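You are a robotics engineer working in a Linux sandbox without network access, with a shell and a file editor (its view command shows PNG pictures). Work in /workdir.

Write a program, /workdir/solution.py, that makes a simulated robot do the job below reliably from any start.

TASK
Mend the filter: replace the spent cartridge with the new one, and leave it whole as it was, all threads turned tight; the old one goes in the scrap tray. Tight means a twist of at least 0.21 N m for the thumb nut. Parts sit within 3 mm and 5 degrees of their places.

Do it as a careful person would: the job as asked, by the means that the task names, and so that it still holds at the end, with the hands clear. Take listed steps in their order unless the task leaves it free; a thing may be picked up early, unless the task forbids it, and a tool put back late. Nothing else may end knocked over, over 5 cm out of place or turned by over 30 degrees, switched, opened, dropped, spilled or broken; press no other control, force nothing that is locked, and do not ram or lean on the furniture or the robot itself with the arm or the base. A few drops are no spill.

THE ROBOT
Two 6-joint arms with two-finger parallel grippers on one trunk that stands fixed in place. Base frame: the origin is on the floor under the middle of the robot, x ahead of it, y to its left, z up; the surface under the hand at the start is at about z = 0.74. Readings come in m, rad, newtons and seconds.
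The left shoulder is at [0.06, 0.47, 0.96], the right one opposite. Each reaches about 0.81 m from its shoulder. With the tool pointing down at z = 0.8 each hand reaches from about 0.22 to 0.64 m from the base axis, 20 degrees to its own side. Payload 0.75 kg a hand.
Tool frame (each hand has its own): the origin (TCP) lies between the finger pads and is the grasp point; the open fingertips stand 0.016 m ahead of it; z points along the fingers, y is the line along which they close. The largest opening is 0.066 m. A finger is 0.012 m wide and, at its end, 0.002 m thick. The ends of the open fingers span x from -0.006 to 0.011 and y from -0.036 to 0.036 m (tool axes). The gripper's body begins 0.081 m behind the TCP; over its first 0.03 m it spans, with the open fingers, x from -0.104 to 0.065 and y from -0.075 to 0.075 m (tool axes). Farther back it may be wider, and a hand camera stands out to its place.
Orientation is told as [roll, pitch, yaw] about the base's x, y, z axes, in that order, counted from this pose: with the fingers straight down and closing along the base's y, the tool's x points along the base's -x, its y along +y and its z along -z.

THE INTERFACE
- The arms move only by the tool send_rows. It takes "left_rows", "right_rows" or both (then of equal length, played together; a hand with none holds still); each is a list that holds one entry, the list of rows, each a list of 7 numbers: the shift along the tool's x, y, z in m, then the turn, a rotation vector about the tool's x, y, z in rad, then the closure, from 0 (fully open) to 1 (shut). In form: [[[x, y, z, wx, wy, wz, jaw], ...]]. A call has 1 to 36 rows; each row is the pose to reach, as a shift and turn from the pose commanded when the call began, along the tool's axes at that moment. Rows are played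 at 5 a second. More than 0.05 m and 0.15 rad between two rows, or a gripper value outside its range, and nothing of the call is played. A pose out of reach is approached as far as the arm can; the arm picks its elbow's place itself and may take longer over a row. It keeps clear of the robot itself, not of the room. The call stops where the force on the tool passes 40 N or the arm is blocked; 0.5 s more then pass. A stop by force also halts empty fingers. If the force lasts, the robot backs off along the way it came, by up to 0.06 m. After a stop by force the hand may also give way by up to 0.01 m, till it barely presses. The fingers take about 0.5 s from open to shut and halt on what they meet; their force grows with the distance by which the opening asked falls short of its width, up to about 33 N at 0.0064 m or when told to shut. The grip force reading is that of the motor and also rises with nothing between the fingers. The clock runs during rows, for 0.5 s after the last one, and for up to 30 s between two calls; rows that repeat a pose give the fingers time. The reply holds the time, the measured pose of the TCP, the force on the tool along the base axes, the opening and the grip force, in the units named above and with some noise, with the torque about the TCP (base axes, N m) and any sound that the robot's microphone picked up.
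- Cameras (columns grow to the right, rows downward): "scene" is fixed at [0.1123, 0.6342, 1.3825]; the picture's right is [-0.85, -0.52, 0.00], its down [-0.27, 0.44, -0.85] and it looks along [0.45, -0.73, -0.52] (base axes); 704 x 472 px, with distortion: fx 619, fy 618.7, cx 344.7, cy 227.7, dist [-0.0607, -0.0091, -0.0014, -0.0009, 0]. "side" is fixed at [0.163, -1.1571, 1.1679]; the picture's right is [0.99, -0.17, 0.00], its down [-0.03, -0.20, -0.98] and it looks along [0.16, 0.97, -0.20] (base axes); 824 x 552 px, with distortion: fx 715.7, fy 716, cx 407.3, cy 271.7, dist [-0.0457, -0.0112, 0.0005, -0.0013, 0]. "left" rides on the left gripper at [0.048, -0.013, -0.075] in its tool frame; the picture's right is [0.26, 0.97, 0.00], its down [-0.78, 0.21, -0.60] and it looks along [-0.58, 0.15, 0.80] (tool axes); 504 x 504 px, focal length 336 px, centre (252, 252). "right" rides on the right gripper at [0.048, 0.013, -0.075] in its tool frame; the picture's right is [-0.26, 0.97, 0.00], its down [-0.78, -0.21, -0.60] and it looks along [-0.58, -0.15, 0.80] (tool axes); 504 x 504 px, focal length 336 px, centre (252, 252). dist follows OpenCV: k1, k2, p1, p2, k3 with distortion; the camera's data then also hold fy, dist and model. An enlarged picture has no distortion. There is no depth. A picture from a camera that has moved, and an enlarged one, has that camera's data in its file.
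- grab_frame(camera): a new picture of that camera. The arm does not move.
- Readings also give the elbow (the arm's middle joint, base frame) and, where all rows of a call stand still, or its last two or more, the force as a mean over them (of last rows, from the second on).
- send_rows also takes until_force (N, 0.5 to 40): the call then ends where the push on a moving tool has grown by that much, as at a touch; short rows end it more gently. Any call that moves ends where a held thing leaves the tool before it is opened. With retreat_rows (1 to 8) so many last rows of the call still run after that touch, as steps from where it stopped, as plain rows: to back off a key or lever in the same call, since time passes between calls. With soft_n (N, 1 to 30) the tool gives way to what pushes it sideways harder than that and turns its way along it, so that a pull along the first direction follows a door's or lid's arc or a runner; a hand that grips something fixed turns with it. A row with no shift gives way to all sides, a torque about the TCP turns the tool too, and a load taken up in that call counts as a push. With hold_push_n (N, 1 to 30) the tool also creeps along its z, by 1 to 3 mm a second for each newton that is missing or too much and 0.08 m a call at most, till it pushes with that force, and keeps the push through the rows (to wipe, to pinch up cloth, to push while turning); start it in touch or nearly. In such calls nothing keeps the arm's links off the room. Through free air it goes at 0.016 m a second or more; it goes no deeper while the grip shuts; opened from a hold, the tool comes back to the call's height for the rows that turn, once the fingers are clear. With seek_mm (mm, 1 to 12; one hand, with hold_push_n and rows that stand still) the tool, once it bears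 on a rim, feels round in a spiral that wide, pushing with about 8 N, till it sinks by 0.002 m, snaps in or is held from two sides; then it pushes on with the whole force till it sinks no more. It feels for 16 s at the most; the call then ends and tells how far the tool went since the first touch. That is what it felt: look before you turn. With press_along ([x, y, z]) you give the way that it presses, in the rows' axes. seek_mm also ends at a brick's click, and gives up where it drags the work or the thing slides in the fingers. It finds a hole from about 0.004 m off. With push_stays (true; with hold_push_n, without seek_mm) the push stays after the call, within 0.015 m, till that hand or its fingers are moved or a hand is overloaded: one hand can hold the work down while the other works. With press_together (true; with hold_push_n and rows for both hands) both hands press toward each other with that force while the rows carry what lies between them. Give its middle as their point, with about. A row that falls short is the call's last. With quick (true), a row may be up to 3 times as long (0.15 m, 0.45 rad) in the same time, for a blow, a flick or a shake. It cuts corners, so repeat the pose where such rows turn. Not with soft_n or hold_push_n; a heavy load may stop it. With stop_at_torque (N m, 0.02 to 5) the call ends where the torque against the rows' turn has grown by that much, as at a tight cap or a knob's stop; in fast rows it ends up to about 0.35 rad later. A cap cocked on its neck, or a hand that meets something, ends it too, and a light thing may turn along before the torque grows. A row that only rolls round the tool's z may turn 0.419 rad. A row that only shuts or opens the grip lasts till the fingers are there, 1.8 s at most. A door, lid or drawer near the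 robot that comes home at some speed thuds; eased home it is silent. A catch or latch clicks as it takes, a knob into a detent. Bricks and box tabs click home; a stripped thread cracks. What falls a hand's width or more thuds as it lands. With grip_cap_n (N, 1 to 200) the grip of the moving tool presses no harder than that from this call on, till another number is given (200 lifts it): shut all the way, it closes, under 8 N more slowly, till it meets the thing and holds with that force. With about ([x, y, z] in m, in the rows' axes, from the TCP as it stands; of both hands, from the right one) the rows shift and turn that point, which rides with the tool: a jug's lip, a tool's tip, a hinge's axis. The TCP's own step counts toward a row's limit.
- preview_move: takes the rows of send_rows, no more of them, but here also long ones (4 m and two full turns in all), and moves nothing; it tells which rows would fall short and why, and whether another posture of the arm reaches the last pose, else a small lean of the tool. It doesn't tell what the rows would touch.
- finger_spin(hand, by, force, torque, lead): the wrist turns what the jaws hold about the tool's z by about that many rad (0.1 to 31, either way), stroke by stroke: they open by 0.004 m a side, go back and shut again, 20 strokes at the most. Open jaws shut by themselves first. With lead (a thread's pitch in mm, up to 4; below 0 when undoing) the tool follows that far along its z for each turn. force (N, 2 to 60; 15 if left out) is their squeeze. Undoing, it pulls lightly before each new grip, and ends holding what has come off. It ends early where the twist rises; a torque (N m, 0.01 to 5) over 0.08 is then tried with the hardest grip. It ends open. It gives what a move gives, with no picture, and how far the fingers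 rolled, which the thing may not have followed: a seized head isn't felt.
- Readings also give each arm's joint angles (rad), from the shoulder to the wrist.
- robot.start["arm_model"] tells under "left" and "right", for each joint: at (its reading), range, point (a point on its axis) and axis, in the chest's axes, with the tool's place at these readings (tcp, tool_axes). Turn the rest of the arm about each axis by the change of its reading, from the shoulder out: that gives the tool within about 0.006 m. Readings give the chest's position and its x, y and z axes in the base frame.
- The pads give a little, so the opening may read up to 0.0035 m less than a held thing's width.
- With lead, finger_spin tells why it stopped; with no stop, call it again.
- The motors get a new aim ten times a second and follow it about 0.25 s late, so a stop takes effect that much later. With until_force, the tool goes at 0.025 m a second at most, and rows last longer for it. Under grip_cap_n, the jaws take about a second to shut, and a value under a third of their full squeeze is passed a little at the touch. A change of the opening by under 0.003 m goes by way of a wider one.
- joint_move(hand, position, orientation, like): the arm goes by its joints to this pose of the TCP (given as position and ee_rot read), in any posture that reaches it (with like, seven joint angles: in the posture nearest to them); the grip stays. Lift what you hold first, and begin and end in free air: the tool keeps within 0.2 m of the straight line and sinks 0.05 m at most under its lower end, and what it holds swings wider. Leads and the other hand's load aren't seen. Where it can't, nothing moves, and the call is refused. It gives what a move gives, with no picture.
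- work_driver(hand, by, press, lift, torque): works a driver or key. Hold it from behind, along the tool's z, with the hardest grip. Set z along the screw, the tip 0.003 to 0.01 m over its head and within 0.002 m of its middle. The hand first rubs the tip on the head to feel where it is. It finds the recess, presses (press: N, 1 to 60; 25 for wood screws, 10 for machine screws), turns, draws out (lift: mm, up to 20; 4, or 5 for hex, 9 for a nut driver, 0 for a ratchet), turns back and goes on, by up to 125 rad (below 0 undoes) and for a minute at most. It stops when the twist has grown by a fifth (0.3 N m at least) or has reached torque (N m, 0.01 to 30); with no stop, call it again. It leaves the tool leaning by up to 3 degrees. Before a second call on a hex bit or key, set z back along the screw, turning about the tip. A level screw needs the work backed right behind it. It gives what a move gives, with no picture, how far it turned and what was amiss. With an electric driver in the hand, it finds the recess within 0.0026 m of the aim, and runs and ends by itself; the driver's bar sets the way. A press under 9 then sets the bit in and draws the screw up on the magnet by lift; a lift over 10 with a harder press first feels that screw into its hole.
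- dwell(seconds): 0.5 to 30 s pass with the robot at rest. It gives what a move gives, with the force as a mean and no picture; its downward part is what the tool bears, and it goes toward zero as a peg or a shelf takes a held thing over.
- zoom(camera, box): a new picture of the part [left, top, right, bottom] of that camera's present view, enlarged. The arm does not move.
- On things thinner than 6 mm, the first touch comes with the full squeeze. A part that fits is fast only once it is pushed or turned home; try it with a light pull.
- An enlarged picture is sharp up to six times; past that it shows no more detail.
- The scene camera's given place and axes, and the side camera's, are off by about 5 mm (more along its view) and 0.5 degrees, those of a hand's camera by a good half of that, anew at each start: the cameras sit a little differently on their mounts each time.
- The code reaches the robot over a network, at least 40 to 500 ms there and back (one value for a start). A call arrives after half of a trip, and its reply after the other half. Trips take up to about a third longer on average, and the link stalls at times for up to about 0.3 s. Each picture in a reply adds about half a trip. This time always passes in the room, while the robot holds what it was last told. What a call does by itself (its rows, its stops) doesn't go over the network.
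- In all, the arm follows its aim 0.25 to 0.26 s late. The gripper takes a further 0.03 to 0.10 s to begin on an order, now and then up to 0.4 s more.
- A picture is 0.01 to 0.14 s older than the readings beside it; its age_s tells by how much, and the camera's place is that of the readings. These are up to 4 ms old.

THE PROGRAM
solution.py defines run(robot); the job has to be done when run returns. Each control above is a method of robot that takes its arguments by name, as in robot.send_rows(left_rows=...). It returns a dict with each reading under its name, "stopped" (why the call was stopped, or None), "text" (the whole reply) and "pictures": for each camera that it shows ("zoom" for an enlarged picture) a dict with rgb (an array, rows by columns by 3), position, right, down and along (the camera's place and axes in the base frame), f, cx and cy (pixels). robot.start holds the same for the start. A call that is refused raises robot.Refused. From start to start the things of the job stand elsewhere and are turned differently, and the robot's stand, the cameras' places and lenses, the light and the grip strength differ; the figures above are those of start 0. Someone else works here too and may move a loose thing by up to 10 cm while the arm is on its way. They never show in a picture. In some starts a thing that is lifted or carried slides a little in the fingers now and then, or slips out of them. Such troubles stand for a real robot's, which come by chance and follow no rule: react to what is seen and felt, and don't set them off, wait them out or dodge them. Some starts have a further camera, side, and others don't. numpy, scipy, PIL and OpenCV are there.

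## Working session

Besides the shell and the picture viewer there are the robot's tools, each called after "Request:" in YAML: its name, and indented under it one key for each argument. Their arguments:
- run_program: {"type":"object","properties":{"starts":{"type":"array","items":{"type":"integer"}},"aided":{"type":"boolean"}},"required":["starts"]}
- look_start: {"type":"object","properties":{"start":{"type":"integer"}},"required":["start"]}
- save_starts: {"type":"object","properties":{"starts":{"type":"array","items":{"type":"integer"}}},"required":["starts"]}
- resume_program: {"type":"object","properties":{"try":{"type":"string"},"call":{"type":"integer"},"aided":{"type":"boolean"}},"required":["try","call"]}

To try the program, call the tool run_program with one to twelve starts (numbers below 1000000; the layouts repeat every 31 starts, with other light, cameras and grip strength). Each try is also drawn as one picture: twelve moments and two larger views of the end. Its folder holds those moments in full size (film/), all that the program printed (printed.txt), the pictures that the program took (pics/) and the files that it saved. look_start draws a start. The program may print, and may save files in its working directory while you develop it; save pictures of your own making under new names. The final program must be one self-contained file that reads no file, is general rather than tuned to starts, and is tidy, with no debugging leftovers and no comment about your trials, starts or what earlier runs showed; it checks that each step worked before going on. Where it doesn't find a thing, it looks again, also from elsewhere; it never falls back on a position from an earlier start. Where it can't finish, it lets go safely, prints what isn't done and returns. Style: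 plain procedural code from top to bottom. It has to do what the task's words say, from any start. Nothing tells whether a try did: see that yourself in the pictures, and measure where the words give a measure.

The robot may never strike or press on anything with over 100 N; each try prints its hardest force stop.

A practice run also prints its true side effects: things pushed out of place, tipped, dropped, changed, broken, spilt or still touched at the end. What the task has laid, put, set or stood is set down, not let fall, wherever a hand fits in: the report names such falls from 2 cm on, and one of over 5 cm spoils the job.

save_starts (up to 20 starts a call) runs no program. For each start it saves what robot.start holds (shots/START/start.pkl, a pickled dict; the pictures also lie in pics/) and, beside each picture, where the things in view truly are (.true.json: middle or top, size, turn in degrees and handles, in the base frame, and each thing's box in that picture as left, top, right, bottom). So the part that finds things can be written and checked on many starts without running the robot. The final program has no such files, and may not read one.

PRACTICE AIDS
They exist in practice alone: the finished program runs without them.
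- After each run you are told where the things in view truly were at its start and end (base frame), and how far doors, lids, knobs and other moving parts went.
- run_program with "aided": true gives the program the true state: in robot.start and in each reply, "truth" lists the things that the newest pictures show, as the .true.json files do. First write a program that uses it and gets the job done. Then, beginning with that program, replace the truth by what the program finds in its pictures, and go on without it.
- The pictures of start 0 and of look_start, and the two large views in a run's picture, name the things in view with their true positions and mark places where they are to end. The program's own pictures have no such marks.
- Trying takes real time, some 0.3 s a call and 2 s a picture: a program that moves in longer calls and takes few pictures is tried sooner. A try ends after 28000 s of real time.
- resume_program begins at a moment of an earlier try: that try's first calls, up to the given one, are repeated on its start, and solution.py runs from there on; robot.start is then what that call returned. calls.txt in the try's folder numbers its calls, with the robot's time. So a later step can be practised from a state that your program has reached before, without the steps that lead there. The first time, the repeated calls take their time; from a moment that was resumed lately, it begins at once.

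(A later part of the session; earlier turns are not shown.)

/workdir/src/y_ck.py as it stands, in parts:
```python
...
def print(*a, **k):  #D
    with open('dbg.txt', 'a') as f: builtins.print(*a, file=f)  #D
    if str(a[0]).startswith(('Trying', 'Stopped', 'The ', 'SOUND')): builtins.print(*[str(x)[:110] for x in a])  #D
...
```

Request:
run_program:
  starts: [0,1,4,18,2,7,10,19,23,3,16,13]
  aided: true

```text
start 0: the program ran to its end; ended at 846 s after 449 calls; force stops 0; side effects: none; picture: runs/015_start0/film.png
truly, at the start (base frame, m): new cartridge middle [0.347, 0.113, 0.787], turned -116.0 degrees; filter bell middle [0.433, 0.02, 0.822], turned -90.0 degrees; thumb nut middle [0.433, 0.02, 0.884], turned -90.0 degrees; spent cartridge middle [0.433, 0.02, 0.817], turned -90.0 degrees; scrap top [0.423, -0.195, 0.744], turned -90.0 degrees; scrap tray middle [0.423, -0.195, 0.754], turned -90.0 degrees; plunger knob middle [0.353, 0.375, 0.752], turned -90.0 degrees
truly, at the end (base frame, m): new cartridge middle [0.434, 0.02, 0.817], turned -114.0 degrees; filter bell middle [0.434, 0.02, 0.822], turned -91.0 degrees; thumb nut middle [0.433, 0.02, 0.884], turned 128.0 degrees; spent cartridge middle [0.42, -0.197, 0.791], turned -110.0 degrees; scrap top [0.423, -0.195, 0.744], turned -90.0 degrees; plunger knob middle [0.353, 0.375, 0.752], turned -90.0 degrees; locking collar middle [0.448, 0.375, 0.751], turned -90.0 degrees; plunger knob middle [0.353, 0.47, 0.752], turned -90.0 degrees; scrap tray middle [0.423, -0.195, 0.754], turned -90.0 degrees; locking collar middle [0.448, 0.47, 0.751], turned -90.0 degrees; spout middle [0.552, 0.387, 0.787], turned -90.0 degrees; spout middle [0.552, 0.443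, 0.787], turned -90.0 degrees; cane sugar box middle [0.348, -0.562, 0.755], turned 3.0 degrees; shipping label middle [0.531, -0.542, 0.815], turned -90.0 degrees; spout holder middle [0.578, 0.415, 0.752], turned -90.0 degrees; label feeder middle [0.564, -0.542, 0.777], turned -90.0 degrees
Trying again: stopped in row 6 (left hand): the held thing left the tool; the commanded pose is now the measured one
Trying again: stopped in row 7 (left hand): the held thing left the tool; the commanded pose is now the measured one
Trying again: stopped in row 7 (left hand): the held thing left the tool; the commanded pose is now the measured one
The thumb nut was tightened with 0.35 N m.

start 1: the program ran to its end; ended at 365 s after 244 calls; force stops 0; side effects: none; picture: runs/015_start1/film.png
truly, at the start (base frame, m): new cartridge middle [0.356, 0.128, 0.787], turned -97.0 degrees; filter bell middle [0.433, -0.03, 0.822], turned -90.0 degrees; thumb nut middle [0.433, -0.03, 0.884], turned -90.0 degrees; spent cartridge middle [0.433, -0.03, 0.817], turned -90.0 degrees; scrap top [0.423, -0.245, 0.744], turned -90.0 degrees; scrap tray middle [0.423, -0.245, 0.754], turned -90.0 degrees; plunger knob middle [0.353, 0.325, 0.752], turned -90.0 degrees; locking collar middle [0.448, 0.325, 0.751], turned -90.0 degrees; spout middle [0.552, 0.337, 0.787], turned -90.0 degrees; plunger knob middle [0.353, 0.42, 0.752], turned -90.0 degrees; locking collar middle [0.448, 0.42, 0.751], turned -90.0 degrees; spout middle [0.552, 0.393, 0.787], turned -90.0 degrees
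truly, at the end (base frame, m): new cartridge middle [0.356, 0.128, 0.787], turned -97.0 degrees; filter bell middle [0.302, -0.089, 0.792], turned -82.0 degrees; thumb nut middle [0.289, -0.311, 0.75], turned 146.0 degrees; spent cartridge middle [0.302, -0.244, 0.787], turned -103.0 degrees; scrap top [0.423, -0.245, 0.744], turned -90.0 degrees; plunger knob middle [0.353, 0.325, 0.752], turned -90.0 degrees; plunger knob middle [0.353, 0.42, 0.752], turned -90.0 degrees; locking collar middle [0.448, 0.325, 0.751], turned -90.0 degrees; scrap tray middle [0.423, -0.245, 0.754], turned -90.0 degrees; locking collar middle [0.448, 0.42, 0.751], turned -90.0 degrees; spout middle [0.552, 0.337, 0.787], turned -90.0 degrees; spout middle [0.552, 0.393, 0.787], turned -90.0 degrees; spout holder middle [0.578, 0.365, 0.752], turned -90.0 degrees; cane sugar box middle [0.348, -0.612, 0.755], turned 3.0 degrees; shipping label middle [0.531, -0.592, 0.815], turned -90.0 degrees; label feeder middle [0.564, -0.592, 0.777], turned -90.0 degrees
Trying again: the place for the spent cartridge has changed
Trying again: the place for the spent cartridge has changed
Trying again: the place for the spent cartridge has changed
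Trying again: the place for the spent cartridge has changed
Trying again: the place for the spent cartridge has changed
Trying again: the place for the spent cartridge has changed
Stopped: it kept going wrong. Not done: put the spent cartridge in the scrap tray, fit the new cartridge, put

start 4: the program ran to its end; ended at 239 s after 147 calls; force stops 0; side effects: wf bell on the floor; picture: runs/015_start4/film.png
truly, at the start (base frame, m): new cartridge middle [0.478, 0.342, 0.787], turned 87.0 degrees; filter bell middle [0.483, 0.07, 0.822], turned -90.0 degrees; thumb nut middle [0.483, 0.07, 0.884], turned -90.0 degrees; spent cartridge middle [0.483, 0.07, 0.817], turned -90.0 degrees; scrap top [0.473, -0.145, 0.744], turned -90.0 degrees; scrap tray middle [0.473, -0.145, 0.754], turned -90.0 degrees; plunger knob middle [0.403, 0.425, 0.752], turned -90.0 degrees; locking collar middle [0.498, 0.425, 0.751], turned -90.0 degrees; plunger knob middle [0.403, 0.52, 0.752], turned -90.0 degrees; spout middle [0.602, 0.437, 0.787], turned -90.0 degrees
truly, at the end (base frame, m): new cartridge middle [0.478, 0.342, 0.787], turned 87.0 degrees; filter bell middle [0.272, 0.413, 0.029], turned -34.0 degrees; thumb nut middle [0.35, 0.244, 0.75], turned 120.0 degrees; spent cartridge middle [0.483, 0.07, 0.817], turned -90.0 degrees; scrap top [0.473, -0.145, 0.744], turned -90.0 degrees; plunger knob middle [0.403, 0.425, 0.752], turned -90.0 degrees; cane sugar box middle [0.398, -0.512, 0.755], turned 3.0 degrees; locking collar middle [0.498, 0.425, 0.751], turned -90.0 degrees; plunger knob middle [0.403, 0.52, 0.752], turned -90.0 degrees; scrap tray middle [0.473, -0.145, 0.754], turned -90.0 degrees; shipping label middle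 [0.581, -0.492, 0.815], turned -90.0 degrees; locking collar middle [0.498, 0.52, 0.751], turned -90.0 degrees; spout middle [0.602, 0.437, 0.787], turned -90.0 degrees; drip coffee box middle [0.398, -0.607, 0.761], turned -2.0 degrees; spout middle [0.602, 0.493, 0.787], turned -90.0 degrees; label feeder middle [0.614, -0.492, 0.777], turned -90.0 degrees
Trying again: stopped in row 10 (left hand): the held thing left the tool; the commanded pose is now the measured one
Stopped: the filter bell was not found. Not done: take the bell off, put the spent cartridge in the scrap tray

start 18: the program ran to its end; ended at 329 s after 213 calls; force stops 0; side effects: none; picture: runs/015_start18/film.png
truly, at the start (base frame, m): new cartridge middle [0.281, 0.051, 0.787], turned 34.0 degrees; filter bell middle [0.383, -0.08, 0.822], turned -90.0 degrees; thumb nut middle [0.383, -0.08, 0.884], turned -90.0 degrees; spent cartridge middle [0.383, -0.08, 0.817], turned -90.0 degrees; scrap top [0.373, -0.295, 0.744], turned -90.0 degrees; scrap tray middle [0.373, -0.295, 0.754], turned -90.0 degrees; plunger knob middle [0.303, 0.275, 0.752], turned -90.0 degrees; locking collar middle [0.398, 0.275, 0.751], turned -90.0 degrees; spout middle [0.502, 0.287, 0.787], turned -90.0 degrees
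truly, at the end (base frame, m): new cartridge middle [0.281, 0.051, 0.787], turned 34.0 degrees; filter bell middle [0.523, -0.22, 0.792], turned -112.0 degrees; thumb nut middle [0.247, -0.197, 0.75], turned 162.0 degrees; spent cartridge middle [0.253, -0.28, 0.787], turned -102.0 degrees; scrap top [0.373, -0.295, 0.744], turned -90.0 degrees; plunger knob middle [0.303, 0.275, 0.752], turned -90.0 degrees; plunger knob middle [0.303, 0.37, 0.752], turned -90.0 degrees; scrap tray middle [0.373, -0.295, 0.754], turned -90.0 degrees; locking collar middle [0.398, 0.275, 0.751], turned -90.0 degrees; locking collar middle [0.398, 0.37, 0.751], turned -90.0 degrees; spout middle [0.502, 0.343, 0.787], turned -90.0 degrees; spout middle [0.502, 0.287, 0.787], turned -90.0 degrees; spout holder middle [0.528, 0.315, 0.752], turned -90.0 degrees; shipping label middle [0.481, -0.642, 0.815], turned -90.0 degrees; cane sugar box middle [0.298, -0.662, 0.755], turned 3.0 degrees; label feeder middle [0.514, -0.642, 0.777], turned -90.0 degrees
Trying again: the place for the spent cartridge has changed
Trying again: the place for the spent cartridge has changed
Trying again: the place for the spent cartridge has changed
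Trying again: the place for the spent cartridge has changed
Trying again: the place for the spent cartridge has changed
Trying again: the place for the spent cartridge has changed
Stopped: it kept going wrong. Not done: put the spent cartridge in the scrap tray, fit the new cartridge, put

start 2: the program ran to its end; ended at 609 s after 309 calls; force stops 0; side effects: none; picture: runs/015_start2/film.png
truly, at the start (base frame, m): new cartridge middle [0.303, 0.061, 0.787], turned -25.0 degrees; filter bell middle [0.433, 0.07, 0.822], turned -90.0 degrees; thumb nut middle [0.433, 0.07, 0.884], turned -90.0 degrees; spent cartridge middle [0.433, 0.07, 0.817], turned -90.0 degrees; scrap top [0.423, -0.145, 0.744], turned -90.0 degrees; scrap tray middle [0.423, -0.145, 0.754], turned -90.0 degrees
truly, at the end (base frame, m): new cartridge middle [0.434, 0.07, 0.817], turned -14.0 degrees; filter bell middle [0.434, 0.07, 0.822], turned -95.0 degrees; thumb nut middle [0.433, 0.07, 0.884], turned 129.0 degrees; spent cartridge middle [0.422, -0.123, 0.791], turned -101.0 degrees; scrap top [0.423, -0.145, 0.744], turned -90.0 degrees; plunger knob middle [0.353, 0.425, 0.752], turned -90.0 degrees; locking collar middle [0.448, 0.425, 0.751], turned -90.0 degrees; plunger knob middle [0.353, 0.52, 0.752], turned -90.0 degrees; scrap tray middle [0.423, -0.145, 0.754], turned -90.0 degrees; cane sugar box middle [0.348, -0.512, 0.755], turned 3.0 degrees; spout middle [0.552, 0.437, 0.787], turned -90.0 degrees; locking collar middle [0.448, 0.52, 0.751], turned -90.0 degrees; shipping label middle [0.531, -0.492, 0.815], turned -90.0 degrees; spout middle [0.552, 0.493, 0.787], turned -90.0 degrees; spout holder middle [0.578, 0.465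, 0.752], turned -90.0 degrees; label feeder middle [0.564, -0.492, 0.777], turned -90.0 degrees
Trying again: stopped in row 10 (right hand): the held thing left the tool; the commanded pose is now the measured one
Trying again: the filter bell is not where it was
The thumb nut was tightened with 0.34 N m.

start 7: the program ran to its end; ended at 701 s after 371 calls; force stops 0; side effects: none; picture: runs/015_start7/film.png
truly, at the start (base frame, m): new cartridge middle [0.486, 0.23, 0.787], turned -64.0 degrees; filter bell middle [0.483, 0.07, 0.822], turned -90.0 degrees; thumb nut middle [0.483, 0.07, 0.884], turned -90.0 degrees; spent cartridge middle [0.483, 0.07, 0.817], turned -90.0 degrees; scrap top [0.473, -0.145, 0.744], turned -90.0 degrees; scrap tray middle [0.473, -0.145, 0.754], turned -90.0 degrees
truly, at the end (base frame, m): new cartridge middle [0.483, 0.07, 0.817], turned -78.0 degrees; filter bell middle [0.484, 0.07, 0.822], turned -89.0 degrees; thumb nut middle [0.483, 0.07, 0.884], turned -5.0 degrees; spent cartridge middle [0.479, -0.125, 0.791], turned -102.0 degrees; scrap top [0.473, -0.145, 0.744], turned -90.0 degrees; plunger knob middle [0.403, 0.425, 0.752], turned -90.0 degrees; cane sugar box middle [0.398, -0.512, 0.755], turned 3.0 degrees; locking collar middle [0.498, 0.425, 0.751], turned -90.0 degrees; plunger knob middle [0.403, 0.52, 0.752], turned -90.0 degrees; shipping label middle [0.581, -0.492, 0.815], turned -90.0 degrees; scrap tray middle [0.473, -0.145, 0.754], turned -90.0 degrees; locking collar middle [0.498, 0.52, 0.751], turned -90.0 degrees; spout middle [0.602, 0.437, 0.787], turned -90.0 degrees; drip coffee box middle [0.398, -0.607, 0.761], turned -2.0 degrees; spout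 middle [0.602, 0.493, 0.787], turned -90.0 degrees; label feeder middle [0.614, -0.492, 0.777], turned -90.0 degrees
Trying again: stopped in row 7 (left hand): the held thing left the tool; the commanded pose is now the measured one
Trying again: stopped in row 7 (left hand): the held thing left the tool; the commanded pose is now the measured one
The thumb nut was tightened with 0.35 N m.

start 10: the program ran to its end; ended at 483 s after 271 calls; force stops 0; side effects: none; picture: runs/015_start10/film.png
truly, at the start (base frame, m): new cartridge middle [0.365, 0.227, 0.787], turned 73.0 degrees; filter bell middle [0.433, 0.12, 0.822], turned -90.0 degrees; thumb nut middle [0.433, 0.12, 0.884], turned -90.0 degrees; spent cartridge middle [0.433, 0.12, 0.817], turned -90.0 degrees; scrap top [0.423, -0.095, 0.744], turned -90.0 degrees; scrap tray middle [0.423, -0.095, 0.754], turned -90.0 degrees; plunger knob middle [0.353, 0.475, 0.752], turned -90.0 degrees; locking collar middle [0.448, 0.475, 0.751], turned -90.0 degrees; leaflet middle [0.644, 0.055, 0.873], turned -90.0 degrees; spout middle [0.552, 0.487, 0.787], turned -90.0 degrees
truly, at the end (base frame, m): new cartridge middle [0.434, 0.12, 0.817], turned 67.0 degrees; filter bell middle [0.434, 0.12, 0.822], turned -91.0 degrees; thumb nut middle [0.433, 0.12, 0.884], turned -24.0 degrees; spent cartridge middle [0.438, -0.103, 0.791], turned -105.0 degrees; scrap top [0.423, -0.095, 0.744], turned -90.0 degrees; cane sugar box middle [0.348, -0.462, 0.755], turned 3.0 degrees; shipping label middle [0.531, -0.442, 0.815], turned -90.0 degrees; plunger knob middle [0.353, 0.475, 0.752], turned -90.0 degrees; drip coffee box middle [0.348, -0.557, 0.761], turned -2.0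 degrees; locking collar middle [0.448, 0.475, 0.751], turned -90.0 degrees; label feeder middle [0.564, -0.442, 0.777], turned -90.0 degrees; cocoa tin middle [0.468, -0.567, 0.76], turned -90.0 degrees; plunger knob middle [0.353, 0.57, 0.752], turned -90.0 degrees; spout middle [0.552, 0.487, 0.787], turned -90.0 degrees; scrap tray middle [0.423, -0.095, 0.754], turned -90.0 degrees; spout middle [0.552, 0.543, 0.787], turned -90.0 degrees
truly, parts that move: brown carton left bottom flap turns from 90 (shut) to 0 (open) degrees: 0 at the start, 0 to 0 on the way, 0 at the end; brown carton left wall turns from 90 (shut) to 0 (open) degrees: 2 at the start, 2 to 2 on the way, 2 at the end
Trying again: the filter bell is not where it was
The thumb nut was tightened with 0.37 N m.

start 19: the program ran to its end; ended at 445 s after 346 calls; force stops 0; side effects: none; picture: runs/015_start19/film.png
truly, at the start (base frame, m): new cartridge middle [0.332, 0.075, 0.787], turned 86.0 degrees; filter bell middle [0.383, -0.08, 0.822], turned -90.0 degrees; thumb nut middle [0.383, -0.08, 0.884], turned -90.0 degrees; spent cartridge middle [0.383, -0.08, 0.817], turned -90.0 degrees; scrap top [0.373, -0.295, 0.744], turned -90.0 degrees; scrap tray middle [0.373, -0.295, 0.754], turned -90.0 degrees; leaflet middle [0.617, -0.075, 0.873], turned -91.0 degrees; plunger knob middle [0.303, 0.275, 0.752], turned -90.0 degrees; locking collar middle [0.398, 0.275, 0.751], turned -90.0 degrees; spout middle [0.502, 0.287, 0.787], turned -90.0 degrees; shipping label middle [0.481, -0.642, 0.815], turned -90.0 degrees; plunger knob middle [0.303, 0.37, 0.752], turned -90.0 degrees
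truly, at the end (base frame, m): new cartridge middle [0.332, 0.075, 0.787], turned 86.0 degrees; filter bell middle [0.383, -0.08, 0.822], turned -90.0 degrees; thumb nut middle [0.241, -0.174, 0.75], turned 170.0 degrees; spent cartridge middle [0.383, -0.08, 0.817], turned -90.0 degrees; scrap top [0.373, -0.295, 0.744], turned -90.0 degrees; plunger knob middle [0.303, 0.275, 0.752], turned -90.0 degrees; plunger knob middle [0.303, 0.37, 0.752], turned -90.0 degrees; locking collar middle [0.398, 0.275, 0.751], turned -90.0 degrees; locking collar middle [0.398, 0.37, 0.751], turned -90.0 degrees; spout middle [0.502, 0.343, 0.787], turned -90.0 degrees; spout middle [0.502, 0.287, 0.787], turned -90.0 degrees; spout holder middle [0.528, 0.315, 0.752], turned -90.0 degrees
Trying again: stopped in row 2 (right hand): the arm was blocked (arm near the robot's body); the commanded pose is now the 
Trying again: the fingers missed the thumb nut
Trying again: the fingers missed the thumb nut
Trying again: the fingers missed the thumb nut
Trying again: the fingers missed the thumb nut
Trying again: the fingers missed the thumb nut
Stopped: it kept going wrong. Not done: take the thumb nut off, take the bell off, put the spent cartridge in

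start 23: the program ran to its end; ended at 586 s after 287 calls; force stops 1, the hardest at 52 N; side effects: none; picture: runs/015_start23/film.png
truly, at the start (base frame, m): new cartridge middle [0.454, 0.131, 0.787], turned -180.0 degrees; filter bell middle [0.433, -0.03, 0.822], turned -90.0 degrees; thumb nut middle [0.433, -0.03, 0.884], turned -90.0 degrees; spent cartridge middle [0.433, -0.03, 0.817], turned -90.0 degrees; scrap top [0.423, -0.245, 0.744], turned -90.0 degrees; scrap tray middle [0.423, -0.245, 0.754], turned -90.0 degrees; plunger knob middle [0.353, 0.325, 0.752], turned -90.0 degrees
truly, at the end (base frame, m): new cartridge middle [0.433, -0.03, 0.817], turned 167.0 degrees; filter bell middle [0.434, -0.029, 0.822], turned -90.0 degrees; thumb nut middle [0.433, -0.03, 0.884], turned 136.0 degrees; spent cartridge middle [0.428, -0.264, 0.791], turned -125.0 degrees; scrap top [0.423, -0.245, 0.744], turned -90.0 degrees; plunger knob middle [0.353, 0.325, 0.752], turned -90.0 degrees; scrap tray middle [0.423, -0.245, 0.754], turned -90.0 degrees; locking collar middle [0.448, 0.325, 0.751], turned -90.0 degrees; locking collar middle [0.448, 0.42, 0.751], turned -90.0 degrees; spout middle [0.552, 0.337, 0.787], turned -90.0 degrees; spout middle [0.552, 0.393, 0.787], turned -90.0 degrees; spout holder middle [0.578, 0.365, 0.752], turned -90.0 degrees; cane sugar box middle [0.348, -0.612, 0.755], turned 3.0 degrees; shipping label middle [0.531, -0.592, 0.815], turned -90.0 degrees
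Trying again: stopped in row 10 (right hand): the force on the tool passed its limit at 52 N (the readings are from after th
The thumb nut was tightened with 0.42 N m.

start 3: the program ran to its end; ended at 402 s after 255 calls; force stops 0; side effects: none; picture: runs/015_start3/film.png
truly, at the start (base frame, m): new cartridge middle [0.508, 0.156, 0.787], turned -46.0 degrees; filter bell middle [0.433, 0.02, 0.822], turned -90.0 degrees; thumb nut middle [0.433, 0.02, 0.884], turned -90.0 degrees; spent cartridge middle [0.433, 0.02, 0.817], turned -90.0 degrees; scrap top [0.423, -0.195, 0.744], turned -90.0 degrees; scrap tray middle [0.423, -0.195, 0.754], turned -90.0 degrees; plunger knob middle [0.353, 0.375, 0.752], turned -90.0 degrees
truly, at the end (base frame, m): new cartridge middle [0.508, 0.156, 0.787], turned -46.0 degrees; filter bell middle [0.303, 0.081, 0.792], turned -98.0 degrees; thumb nut middle [0.357, 0.279, 0.75], turned 166.0 degrees; spent cartridge middle [0.304, -0.218, 0.787], turned -100.0 degrees; scrap top [0.423, -0.195, 0.744], turned -90.0 degrees; plunger knob middle [0.353, 0.375, 0.752], turned -90.0 degrees; plunger knob middle [0.353, 0.47, 0.752], turned -90.0 degrees; locking collar middle [0.448, 0.375, 0.751], turned -90.0 degrees; scrap tray middle [0.423, -0.195, 0.754], turned -90.0 degrees; locking collar middle [0.448, 0.47, 0.751], turned -90.0 degrees; spout middle [0.552, 0.387, 0.787], turned -90.0 degrees; spout middle [0.552, 0.443, 0.787], turned -90.0 degrees; cane sugar box middle [0.348, -0.562, 0.755], turned 3.0 degrees; shipping label middle [0.531, -0.542, 0.815], turned -90.0 degrees; spout holder middle [0.578, 0.415, 0.752], turned -90.0 degrees; label feeder middle [0.564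, -0.542, 0.777], turned -90.0 degrees
Trying again: the place for the spent cartridge has changed
Trying again: the place for the spent cartridge has changed
Trying again: the place for the spent cartridge has changed
Trying again: the place for the spent cartridge has changed
Trying again: the place for the spent cartridge has changed
Trying again: the place for the spent cartridge has changed
Stopped: it kept going wrong. Not done: put the spent cartridge in the scrap tray, fit the new cartridge, put

start 16: the program ran to its end; ended at 583 s after 269 calls; force stops 3, the hardest at 46 N; side effects: none; picture: runs/015_start16/film.png
truly, at the start (base frame, m): new cartridge middle [0.472, 0.258, 0.787], turned 108.0 degrees; filter bell middle [0.483, 0.07, 0.822], turned -90.0 degrees; thumb nut middle [0.483, 0.07, 0.884], turned -90.0 degrees; spent cartridge middle [0.483, 0.07, 0.817], turned -90.0 degrees; scrap top [0.473, -0.145, 0.744], turned -90.0 degrees; scrap tray middle [0.473, -0.145, 0.754], turned -90.0 degrees; plunger knob middle [0.403, 0.425, 0.752], turned -90.0 degrees
truly, at the end (base frame, m): new cartridge middle [0.472, 0.258, 0.787], turned 108.0 degrees; filter bell middle [0.483, 0.07, 0.822], turned -90.0 degrees; thumb nut middle [0.483, 0.07, 0.892], turned -14.0 degrees; spent cartridge middle [0.483, 0.07, 0.817], turned -90.0 degrees; scrap top [0.473, -0.145, 0.744], turned -90.0 degrees; plunger knob middle [0.403, 0.425, 0.752], turned -90.0 degrees; cane sugar box middle [0.398, -0.512, 0.755], turned 3.0 degrees; locking collar middle [0.498, 0.425, 0.751], turned -90.0 degrees; shipping label middle [0.581, -0.492, 0.815], turned -90.0 degrees; plunger knob middle [0.403, 0.52, 0.752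], turned -90.0 degrees; scrap tray middle [0.473, -0.145, 0.754], turned -90.0 degrees; drip coffee box middle [0.398, -0.607, 0.761], turned -2.0 degrees; locking collar middle [0.498, 0.52, 0.751], turned -90.0 degrees; spout middle [0.602, 0.437, 0.787], turned -90.0 degrees; label feeder middle [0.614, -0.492, 0.777], turned -90.0 degrees; spout middle [0.602, 0.493, 0.787], turned -90.0 degrees
Trying again: stopped in row 7 (left hand): the held thing left the tool; the commanded pose is now the measured one
Trying again: stopped in row 7 (left hand): the force on the tool passed its limit at 46 N (the readings are from after the 
Trying again: stopped in row 7 (left hand): the force on the tool passed its limit at 41 N (the readings are from after the 
Trying again: stopped in row 6 (left hand): the held thing left the tool; the commanded pose is now the measured one
Trying again: stopped in row 6 (left hand): the held thing left the tool; the commanded pose is now the measured one
Trying again: stopped in row 8 (left hand): the force on the tool passed its limit at 44 N (the readings are from after the 
Stopped: it kept going wrong. Not done: take the thumb nut off, take the bell off, put the spent cartridge in

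start 13: the program ran to its end; ended at 475 s after 245 calls; force stops 0; side effects: none; picture: runs/015_start13/film.png
truly, at the start (base frame, m): new cartridge middle [0.367, 0.301, 0.787], turned 40.0 degrees; filter bell middle [0.433, 0.12, 0.822], turned -90.0 degrees; thumb nut middle [0.433, 0.12, 0.884], turned -90.0 degrees; spent cartridge middle [0.433, 0.12, 0.817], turned -90.0 degrees; scrap top [0.423, -0.095, 0.744], turned -90.0 degrees; scrap tray middle [0.423, -0.095, 0.754], turned -90.0 degrees
truly, at the end (base frame, m): new cartridge middle [0.433, 0.12, 0.817], turned 26.0 degrees; filter bell middle [0.434, 0.119, 0.822], turned -90.0 degrees; thumb nut middle [0.433, 0.12, 0.884], turned 134.0 degrees; spent cartridge middle [0.428, -0.101, 0.791], turned -104.0 degrees; scrap top [0.423, -0.095, 0.744], turned -90.0 degrees; cane sugar box middle [0.348, -0.462, 0.755], turned 3.0 degrees; plunger knob middle [0.353, 0.475, 0.752], turned -90.0 degrees; shipping label middle [0.531, -0.442, 0.815], turned -90.0 degrees; locking collar middle [0.448, 0.475, 0.751], turned -90.0 degrees; drip coffee box middle [0.348, -0.557, 0.761], turned -2.0 degrees; plunger knob middle [0.353, 0.57, 0.752], turned -90.0 degrees; spout middle [0.552, 0.487, 0.787], turned -90.0 degrees; label feeder middle [0.564, -0.442, 0.777], turned -90.0 degrees; scrap tray middle [0.423, -0.095, 0.754], turned -90.0 degrees; locking collar middle [0.448, 0.57, 0.751], turned -90.0 degrees; cocoa tin middle [0.468, -0.567, 0.76], turned -90.0 degrees
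The thumb nut was tightened with 0.38 N m.
```

```bash
cd /workdir; export OPENBLAS_NUM_THREADS=1; f(){ grep -vE "^      TRUE|candidate|see new|hand .* fix" runs/015_start$1/dbg.txt | cut -c1-150; }; echo "--16"; grep -A1 -E "undo|pull|STOP" runs/015_start16/dbg.txt | grep -v '^--' | cut -c1-130 | head -52; echo "--0"; grep -E "undo|pull|STOP" runs/015_start0/dbg.txt | cut -c1-130 | sed -n '5,12p;15,20p;25,30p;34,40p'
```

```text
--16
  undo 0 [-0.2, -0.4, 159.7] w 0.0286 [ 3.4  -3.   -0.5   0.27  0.04 -0.02]
      TRUE nut [0.0, 0.0, 146.0] yaw -133.0 tilt 0 mine-true [0.0, 0.0, -1.5] t 60.3
  undo 1 [-0.5, 0.3, 160.1] w 0.0287 [-2.5   2.1   0.3   0.23 -0.25 -0.02]
      TRUE nut [0.0, 0.0, 147.0] yaw -177.0 tilt 0 mine-true [0.0, 0.0, -2.5] t 70.7
  undo 2 [-0.2, -0.4, 161.2] w 0.0287 [ 0.2  -1.2   2.9   0.16 -0.22 -0.04]
      TRUE nut [0.0, 0.0, 148.0] yaw 138.0 tilt 0 mine-true [0.0, 0.0, -3.5] t 81.2
  undo 3 [-0.2, -0.1, 160.8] w 0.0289 [ 0.3  -0.7   1.8   0.12 -0.15 -0.06]
      TRUE nut [0.0, 0.0, 149.0] yaw 93.0 tilt 0 mine-true [0.0, 0.0, -4.5] t 91.7
  undo 4 [-0.1, 0.1, 160.4] w 0.0286 [-4.5   3.6   0.    0.03 -0.29 -0.02]
      TRUE nut [0.0, 0.0, 150.0] yaw 48.0 tilt 0 mine-true [0.0, 0.0, -5.5] t 102.1
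  undo 5 [-0.2, -0.2, 160.9] w 0.0285 [-5.1   4.8  -0.5   0.05 -0.31 -0.03]
      TRUE nut [0.0, 0.0, 151.0] yaw 3.0 tilt 0 mine-true [0.0, 0.0, -6.5] t 112.8
  undo 6 [-0.2, 1.0, 158.7] w 0.0283 [ 5.5  -6.4   2.4   0.16  0.04  0.  ]
      TRUE nut [0.0, 0.0, 152.0] yaw -42.0 tilt 1 mine-true [0.0, 0.0, -7.5] t 128.8
  pull 0.007 [0.4, 0.1, 2.0] [ 5.1  -4.4   0.1   0.06  0.06  0.02]
      TRUE nut [0.0, 0.0, 154.0] yaw -42.0 tilt 1 mine-true [0.0, 0.0, -9.5] t 130.8
  undo 7 [-0.3, 0.2, 165.9] w 0.0289 [ 2.5  -2.9   2.1   0.06  0.15 -0.01]
      TRUE nut [0.0, 0.0, 155.0] yaw -88.0 tilt 1 mine-true [0.0, 0.0, -10.5] t 145.0
  pull 0.007 [-0.1, -0.1, 2.0] [ 5.2  -5.5   1.    0.13  0.09  0.01]
      TRUE nut [0.0, 0.0, 157.0] yaw -88.0 tilt 2 mine-true [0.0, 0.0, -12.5] t 147.0
  undo 8 [-0.1, 0.1, 167.0] w 0.0285 [-3.2   3.   -1.5  -0.13 -0.06 -0.03]
      TRUE nut [0.0, 0.0, 155.0] yaw -133.0 tilt 2 mine-true [0.0, 0.0, -10.5] t 159.6
  pull 0.007 [-0.0, 0.1, 1.2] [-2.6   1.6  -1.3  -0.07 -0.06  0.  ]
      TRUE nut [0.0, 0.0, 157.0] yaw -133.0 tilt 2 mine-true [0.0, 0.0, -12.5] t 161.7
STOP stopped in row 7 (left hand): the held thing left the tool; the commanded pose is now the measured one 174.5
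  undo 9 [14.4, 18.3, 167.0] w 0.0000 [ 3.1  -2.4   0.5   0.07  0.03 -0.03]
      TRUE nut [0.0, 0.0, 152.0] yaw 162.0 tilt 0 mine-true [0.0, 0.0, -7.5] t 174.5
  undo 0 [-0.2, 0.4, 156.6] w 0.0293 [-3.3   4.6  -1.5  -0.11 -0.07  0.04]
      TRUE nut [0.0, 0.0, 153.0] yaw 158.0 tilt 1 mine-true [0.0, 0.0, -8.5] t 198.9
  undo 1 [-0.3, 0.3, 156.4] w 0.0294 [ 3.9  -3.3  -0.1   0.08  0.09 -0.01]
      TRUE nut [0.0, 0.0, 153.0] yaw 112.0 tilt 1 mine-true [0.0, 0.0, -8.5] t 209.6
  undo 2 [0.2, -0.2, 162.0] w 0.0303 [-1.    1.4  -0.2   0.11  0.02  0.03]
      TRUE nut [0.0, 0.0, 157.0] yaw 68.0 tilt 2 mine-true [0.0, 0.0, -12.5] t 220.0
STOP stopped in row 7 (left hand): the force on the tool passed its limit at 46 N (the readings are from after the stop); the comm
  undo 3 [10.7, 24.8, 157.6] w 0.0000 [-2.2   4.6  -0.4  -0.18  0.   -0.04]
      TRUE nut [0.0, 0.0, 152.0] yaw -19.0 tilt 0 mine-true [0.0, 0.0, -7.5] t 228.8
  undo 0 [-0.4, -0.4, 156.3] w 0.0297 [ 3.9  -4.5   3.5   0.02  0.14 -0.02]
      TRUE nut [0.0, 0.0, 152.0] yaw -64.0 tilt 2 mine-true [0.0, 0.0, -7.5] t 253.4
  undo 1 [-0.5, -0.6, 159.0] w 0.0291 [ 2.6  -3.4   0.4   0.07  0.09  0.03]
      TRUE nut [-1.0, 0.0, 155.0] yaw -109.0 tilt 1 mine-true [1.0, 0.0, -10.5] t 263.8
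STOP stopped in row 7 (left hand): the force on the tool passed its limit at 41 N (the readings are from after the stop); the comm
  undo 2 [8.4, 24.0, 161.8] w 0.0002 [-2.7   4.8  -0.3  -0.12 -0.02  0.02]
      TRUE nut [0.0, 0.0, 152.0] yaw -176.0 tilt 0 mine-true [0.0, 0.0, -7.5] t 272.9
  undo 0 [-0.1, 0.7, 158.2] w 0.0270 [ 0.    0.7  -1.   -0.05 -0.01  0.  ]
      TRUE nut [0.0, 0.0, 155.0] yaw 139.0 tilt 2 mine-true [0.0, 0.0, -10.5] t 293.4
  undo 1 [0.0, 0.2, 159.7] w 0.0285 [ 2.7  -2.3   0.3   0.09  0.09  0.05]
      TRUE nut [0.0, 0.0, 154.0] yaw 92.0 tilt 1 mine-true [0.0, 0.0, -9.5] t 304.1
  undo 2 [-0.1, 0.4, 159.6] w 0.0284 [ 3.4  -2.8   0.9   0.08  0.1   0.02]
      TRUE nut [0.0, 0.0, 153.0] yaw 49.0 tilt 1 mine-true [0.0, 0.0, -8.5] t 314.5
  undo 3 [-0.0, 0.2, 161.9] w 0.0284 [ 3.5 -3.6  3.5  0.1  0.1  0. ]
      TRUE nut [0.0, 0.0, 152.0] yaw 3.0 tilt 1 mine-true [0.0, 0.0, -7.5] t 325.1
  undo 4 [-0.4, -0.3, 162.3] w 0.0288 [-3.1   3.1   0.   -0.06 -0.09  0.04]
--0
  undo 4 [-0.5, 0.1, 162.0] w 0.0284 [-4.8   5.4   0.3   0.05 -0.27 -0.06]
  undo 5 [-0.2, 0.5, 163.8] w 0.0286 [-2.5   2.9   2.5   0.07 -0.39 -0.04]
  undo 6 [-0.5, 0.1, 162.5] w 0.0283 [-4.    5.2   0.7  -0.06 -0.1  -0.02]
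  pull 0.007 [-0.0, 0.6, 3.0] [ 4.7  -6.1   0.1   0.08  0.08 -0.01]
  pull 0.014 [-0.1, 0.5, 8.3] [ 6.   -6.1   0.1   0.06  0.13 -0.01]
STOP stopped in row 6 (left hand): the held thing left the tool; the commanded pose is now the measured one 135.7
  undo 7 [17.3, 16.2, 164.1] w 0.0000 [ 1.   -1.8   0.6  -0.03  0.03 -0.02]
  undo 0 [-0.3, 0.9, 155.7] w 0.0271 [ 0.8   1.   -1.1   0.    0.05 -0.18]
  undo 3 [-0.1, 0.4, 158.5] w 0.0273 [ 3.6  -4.3   0.8   0.07  0.05  0.01]
STOP stopped in row 7 (left hand): the held thing left the tool; the commanded pose is now the measured one 200.2
  undo 4 [17.5, 18.4, 163.2] w 0.0002 [ 3.2  -3.8   0.6   0.08  0.11 -0.01]
  undo 0 [-0.3, 0.1, 157.6] w 0.0286 [-1.4   2.1  -0.6  -0.03  0.02 -0.01]
  undo 1 [-0.4, 0.4, 159.1] w 0.0286 [-3.5   4.1   0.4  -0.01 -0.12  0.  ]
  undo 2 [-0.2, -0.5, 160.9] w 0.0284 [0.6  0.   0.6  0.09 0.02 0.01]
  pull 0.007 [-0.2, 0.4, 2.7] [ 2.7  -2.4  -0.4  -0.01  0.05 -0.03]
  pull 0.014 [-0.9, 0.8, 5.1] [ 6.1  -7.6   0.1   0.05  0.05 -0.01]
STOP stopped in row 7 (left hand): the held thing left the tool; the commanded pose is now the measured one 300.5
  undo 7 [18.3, 19.2, 161.7] w 0.0000 [ 1.6  -2.    0.3  -0.1  -0.05  0.01]
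  undo 0 [-0.2, -0.6, 157.7] w 0.0287 [-0.5  -0.1  -0.6  -0.01 -0.02 -0.01]
  undo 1 [-0.4, -0.4, 158.9] w 0.0287 [-0.1  -1.5   0.8   0.11  0.02  0.  ]
  undo 5 [-0.5, -0.2, 163.9] w 0.0285 [ 0.3  -0.8   2.2   0.05  0.01 -0.01]
  undo 6 [-0.5, -0.3, 163.5] w 0.0284 [ 1.8  -1.8   0.6   0.09  0.07 -0.02]
  pull 0.007 [-0.7, 0.3, 1.7] [-2.    1.8  -2.   -0.14 -0.03  0.03]
  undo 7 [-1.1, -0.2, 167.4] w 0.0287 [ 0.   -0.4  -0.3   0.11  0.07  0.01]
  pull 0.007 [0.6, -0.2, 3.6] [ 3.5  -6.7   0.9   0.09  0.07  0.  ]
  pull 0.014 [0.1, -0.1, 7.0] [ 5.7  -6.5   0.5   0.07  0.13  0.  ]
  undo 8 [-0.9, 0.1, 164.2] w 0.0288 [ 1.5  -3.4   0.3  -0.03  0.05 -0.02]
```

```bash
cd /workdir; for s in 1 2 3 4 7 10 13 18 19 23; do echo "$s: $(grep -E 'pull' runs/015_start$s/dbg.txt | sed -E 's/  pull [0-9.]+ //' | awk '{printf "%s Fz %s | ", $3, $(NF-3)}')"; done; for s in 0 1 2 3 7 10 13 18 23; do echo "$s: $(grep ground runs/015_start$s/dbg.txt | tr '\n' ';')"; done
```

```text
1: 7.2] Fz -1.5 | 12.8] Fz -0.06 | 
2: 3.3] Fz 0. | 11.3] Fz -0.1 | 
3: 4.4] Fz 0.2 | 9.7] Fz -1.7 | 
4: -2.0] Fz 1.4 | 4.9] Fz -0.04 | 14.4] Fz -1.2 | 
7: 0.4] Fz -0.2 | 5.9] Fz -0.6 | 8.5] Fz -0.1 | -1.8] Fz -0.2 | 4.3] Fz -0.06 | 13.7] Fz -0.03 | 
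10: 4.9] Fz -1.8 | 12.6] Fz -1.5 | 
13: 4.4] Fz -1. | 10.4] Fz -2.1 | 
18: 3.7] Fz 0.05 | 10.9] Fz -0.07 | 
19: 4.0] Fz 0.11 | 11.1] Fz 0.1 | 
23: 7.8] Fz -0.5 | 12.9] Fz -1. | 
0:   ground table 165 1.0;  ground table 3 0.68;  ground red 0 None;
1:   ground table 191 1.0;  ground table 36 0.96;  ground red 92 0.11;  ground red 89 0.13;  ground red 103 0.12;  ground red 98 0.12;  ground red 132 0.1;  ground red 91 0.11;  ground table 83 0.99;
2:   ground table 184 1.0;  ground table 55 0.99;  ground red 0 None;
3:   ground table 193 1.0;  ground table 26 0.99;  ground red 19 0.18;  ground red 27 0.24;  ground red 23 0.2;  ground red 23 0.21;  ground red 22 0.22;  ground red 29 0.23;  ground table 24 0.93;
7:   ground table 186 1.0;  ground table 1 1.0;  ground red 0 None;
10:   ground table 169 1.0;  ground table 19 0.97;  ground red 0 None;
13:   ground table 192 1.0;  ground table 70 1.0;  ground red 0 None;
18:   ground table 182 1.0;  ground table 67 0.97;  ground red 107 0.34;  ground red 110 0.46;  ground red 109 0.44;  ground red 106 0.39;  ground red 112 0.44;  ground red 123 0.44;  ground table 126 0.99;
23:   ground table 190 0.99;  ground table 57 0.96;  ground red 116 0.63;
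```

```bash
cd /workdir && export OPENBLAS_NUM_THREADS=1; cat > mv.py <<'EOF'
from lib import *
run=sys.argv[1]; t0=float(sys.argv[2]); t1=float(sys.argv[3])
for e in pickle.load(open(f'runs/{run}/log.pkl','rb')):
    if e.get('kind')=='move' and t0<=e['t']<=t1: print(e['t'],e.get('call'),e['hand'][0],'q',' '.join('%.3f'%x for x in e['q']),'| q-aim',' '.join('%d'%x for x in np.round((e['q']-e['aim'])*1e3)),'| p',' '.join('%.1f'%x for x in e['tcp'][:3,3]*1e3),'| F',' '.join('%.0f'%x for x in e['w'][:3]),'w %.4f'%e['width'],(e['stopped'] or '')[:60])
EOF
python3 mv.py 015_start16 112 180; echo; python3 mv.py 015_start0 114 137; sed -n '/send_rows/p' runs/015_start0/calls.txt | head -3 | cut -c1-300
```

```text
112.8 56 l q 0.777 0.979 0.522 -0.065 1.632 2.738 | q-aim 2 26 -6 -3 10 -12 | p 472.8 88.8 900.9 | F -5 5 -0 w 0.0285 
114.4 57 l q 0.777 0.985 0.504 -0.063 1.641 2.747 | q-aim 2 32 -24 -1 19 -3 | p 473.3 87.9 902.7 | F -5 5 -1 w 0.0466 
118.1 58 l q 0.777 0.978 0.538 -0.063 1.622 -2.742 | q-aim 2 25 10 -1 1 8 | p 471.9 89.1 896.9 | F 5 -4 -1 w 0.0466 
119.9 59 l q 0.777 0.979 0.539 -0.062 1.620 -2.742 | q-aim 2 28 20 -1 -11 2 | p 471.8 88.8 895.4 | F 4 -2 -1 w 0.0466 
121.7 60 l q 0.773 0.978 0.526 -0.059 1.630 -2.751 | q-aim -1 27 7 1 -2 -7 | p 473.4 89.6 900.2 | F 6 -5 1 w 0.0466 
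123.6 61 l q 0.776 0.976 0.536 -0.060 1.625 -2.748 | q-aim 1 25 17 1 -6 -4 | p 471.9 89.3 898.2 | F 5 -6 0 w 0.0466 
125.2 62 l q 0.775 0.977 0.538 -0.060 1.623 -2.745 | q-aim 1 25 19 1 -8 -1 | p 471.9 89.3 897.4 | F 2 -2 0 w 0.0283 
128.8 63 l q 0.774 0.982 0.523 -0.059 1.634 2.745 | q-aim -1 31 5 0 2 -5 | p 472.8 89.9 898.7 | F 6 -6 2 w 0.0283 
130.8 64 l q 0.774 0.974 0.532 -0.061 1.627 2.747 | q-aim 0 32 3 -1 0 3 | p 473.1 90.0 900.7 | F 5 -4 0 w 0.0283 
132.8 65 l q 0.774 0.992 0.504 -0.059 1.648 2.746 | q-aim 1 31 -12 0 14 2 | p 472.5 89.6 898.8 | F -1 1 1 w 0.0283 
134.4 66 l q 0.774 0.990 0.511 -0.060 1.643 2.747 | q-aim 1 29 -5 -1 9 2 | p 472.5 89.9 897.6 | F 3 -3 0 w 0.0464 
138.0 67 l q 0.774 0.991 0.515 -0.061 1.636 -2.743 | q-aim 1 30 -1 -1 2 6 | p 473.1 89.5 896.0 | F -2 3 -1 w 0.0464 
139.8 68 l q 0.777 0.969 0.536 -0.061 1.625 -2.744 | q-aim 2 25 6 -1 1 -1 | p 471.9 88.5 902.6 | F -0 1 -1 w 0.0464 
141.4 69 l q 0.776 0.969 0.534 -0.062 1.627 -2.744 | q-aim 1 25 4 -2 3 -1 | p 472.5 89.3 903.0 | F -2 1 -0 w 0.0289 
145.0 70 l q 0.775 0.969 0.524 -0.061 1.634 2.747 | q-aim 0 25 -6 -1 11 -3 | p 472.7 89.1 905.9 | F 2 -3 2 w 0.0289 
147.0 71 l q 0.775 0.963 0.529 -0.061 1.632 2.749 | q-aim 0 33 0 0 3 2 | p 472.6 89.0 908.0 | F 5 -6 1 w 0.0289 
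149.1 72 l q 0.775 0.976 0.500 -0.061 1.652 2.748 | q-aim 0 28 -17 0 18 2 | p 472.9 88.7 909.1 | F -5 4 -2 w 0.0289 
150.7 73 l q 0.775 0.971 0.526 -0.062 1.630 2.749 | q-aim 0 23 9 -1 -4 2 | p 473.1 88.9 904.5 | F 2 -2 1 w 0.0466 
154.3 74 l q 0.775 0.970 0.529 -0.061 1.632 -2.744 | q-aim 0 22 12 1 -2 6 | p 472.5 89.5 903.9 | F 4 -4 -0 w 0.0466 
156.1 75 l q 0.776 0.971 0.521 -0.063 1.635 -2.747 | q-aim 0 23 4 -1 1 3 | p 473.1 89.1 905.9 | F -3 3 -1 w 0.0285 
159.6 76 l q 0.775 0.974 0.510 -0.061 1.644 2.745 | q-aim 0 26 -7 0 10 -5 | p 473.0 89.1 907.0 | F -3 3 -2 w 0.0285 
161.7 77 l q 0.775 0.969 0.517 -0.062 1.640 2.747 | q-aim 0 42 -14 -1 14 2 | p 472.9 89.1 908.3 | F -3 2 -1 w 0.0285 
163.4 78 l q 0.775 0.969 0.513 -0.060 1.642 2.747 | q-aim 0 24 -6 1 10 2 | p 472.9 88.7 909.5 | F -6 4 -0 w 0.0285 
165.0 79 l q 0.775 0.965 0.532 -0.061 1.627 2.747 | q-aim 0 20 13 0 -5 2 | p 473.0 88.9 906.0 | F 2 -2 0 w 0.0469 
168.8 80 l q 0.775 0.969 0.512 -0.062 1.643 -2.748 | q-aim 0 24 -8 0 11 2 | p 473.1 88.9 909.9 | F -3 2 -1 w 0.0469 
170.8 81 l q 0.775 0.967 0.524 -0.059 1.632 -2.748 | q-aim 0 23 -6 1 8 0 | p 473.0 88.5 907.3 | F -2 1 -0 w 0.0469 
172.3 82 l q 0.774 0.961 0.538 -0.059 1.623 -2.749 | q-aim 0 18 8 1 0 -1 | p 473.0 89.1 906.4 | F 1 -1 2 w 0.0286 
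174.5 83 l q 0.739 0.964 0.531 -0.072 1.638 -0.708 | q-aim 0 21 7 0 0 0 | p 487.5 107.2 907.0 | F 3 -2 0 w 0.0000 stopped in row 7 (left hand): the held thing left the tool; 
176.7 85 l q 0.740 0.963 0.543 -0.075 1.627 -0.708 | q-aim 1 20 19 -3 -11 0 | p 487.7 107.3 903.9 | F 2 -2 1 w 0.0659 
178.7 86 l q 0.740 0.920 0.529 -0.080 1.649 -0.709 | q-aim 0 28 18 -3 -8 -1 | p 488.0 108.0 933.0 | F 6 -6 2 w 0.0659 

116.5 64 l q 0.879 0.972 0.536 0.003 1.610 -2.742 | q-aim 1 17 18 -3 -7 8 | p 445.5 26.4 900.6 | F 4 -4 0 w 0.0464 
118.0 65 l q 0.878 0.974 0.529 0.005 1.616 -2.749 | q-aim 1 19 11 -2 -1 1 | p 445.5 26.6 901.4 | F -3 3 -0 w 0.0283 
121.4 66 l q 0.879 0.975 0.524 0.003 1.621 2.742 | q-aim 2 20 5 -4 4 -8 | p 445.4 26.5 902.5 | F -4 5 1 w 0.0283 
123.2 67 l q 0.879 0.966 0.531 0.002 1.620 2.745 | q-aim 0 23 17 -1 -7 3 | p 445.4 27.1 905.5 | F 5 -6 0 w 0.0283 
125.3 68 l q 0.879 0.951 0.543 0.002 1.613 2.741 | q-aim 0 25 19 -1 -8 -1 | p 445.3 27.0 910.8 | F 6 -6 0 w 0.0283 
127.3 69 l q 0.879 0.968 0.531 0.003 1.616 2.742 | q-aim 0 14 14 0 -5 0 | p 445.7 26.5 904.3 | F 3 -3 1 w 0.0283 
128.7 70 l q 0.879 0.968 0.531 0.005 1.615 2.741 | q-aim -1 14 15 2 -6 -1 | p 445.5 26.3 904.2 | F -1 2 -0 w 0.0465 
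132.2 71 l q 0.879 0.974 0.511 0.001 1.627 -2.747 | q-aim 0 19 -5 -2 6 3 | p 446.4 25.9 907.0 | F 2 -2 1 w 0.0465 
133.7 72 l q 0.878 0.973 0.521 0.004 1.620 -2.752 | q-aim -1 19 6 1 -2 -2 | p 446.2 26.2 904.3 | F 4 -4 5 w 0.0286 
135.7 73 l q 0.843 0.974 0.520 -0.013 1.627 -1.099 | q-aim 0 21 7 0 0 0 | p 463.2 42.5 904.1 | F 1 -2 1 w 0.0000 stopped in row 6 (left hand): the held thing left the tool; 
6 6.3 s send_rows
8 8.9 s send_rows
10 13.8 s send_rows
```

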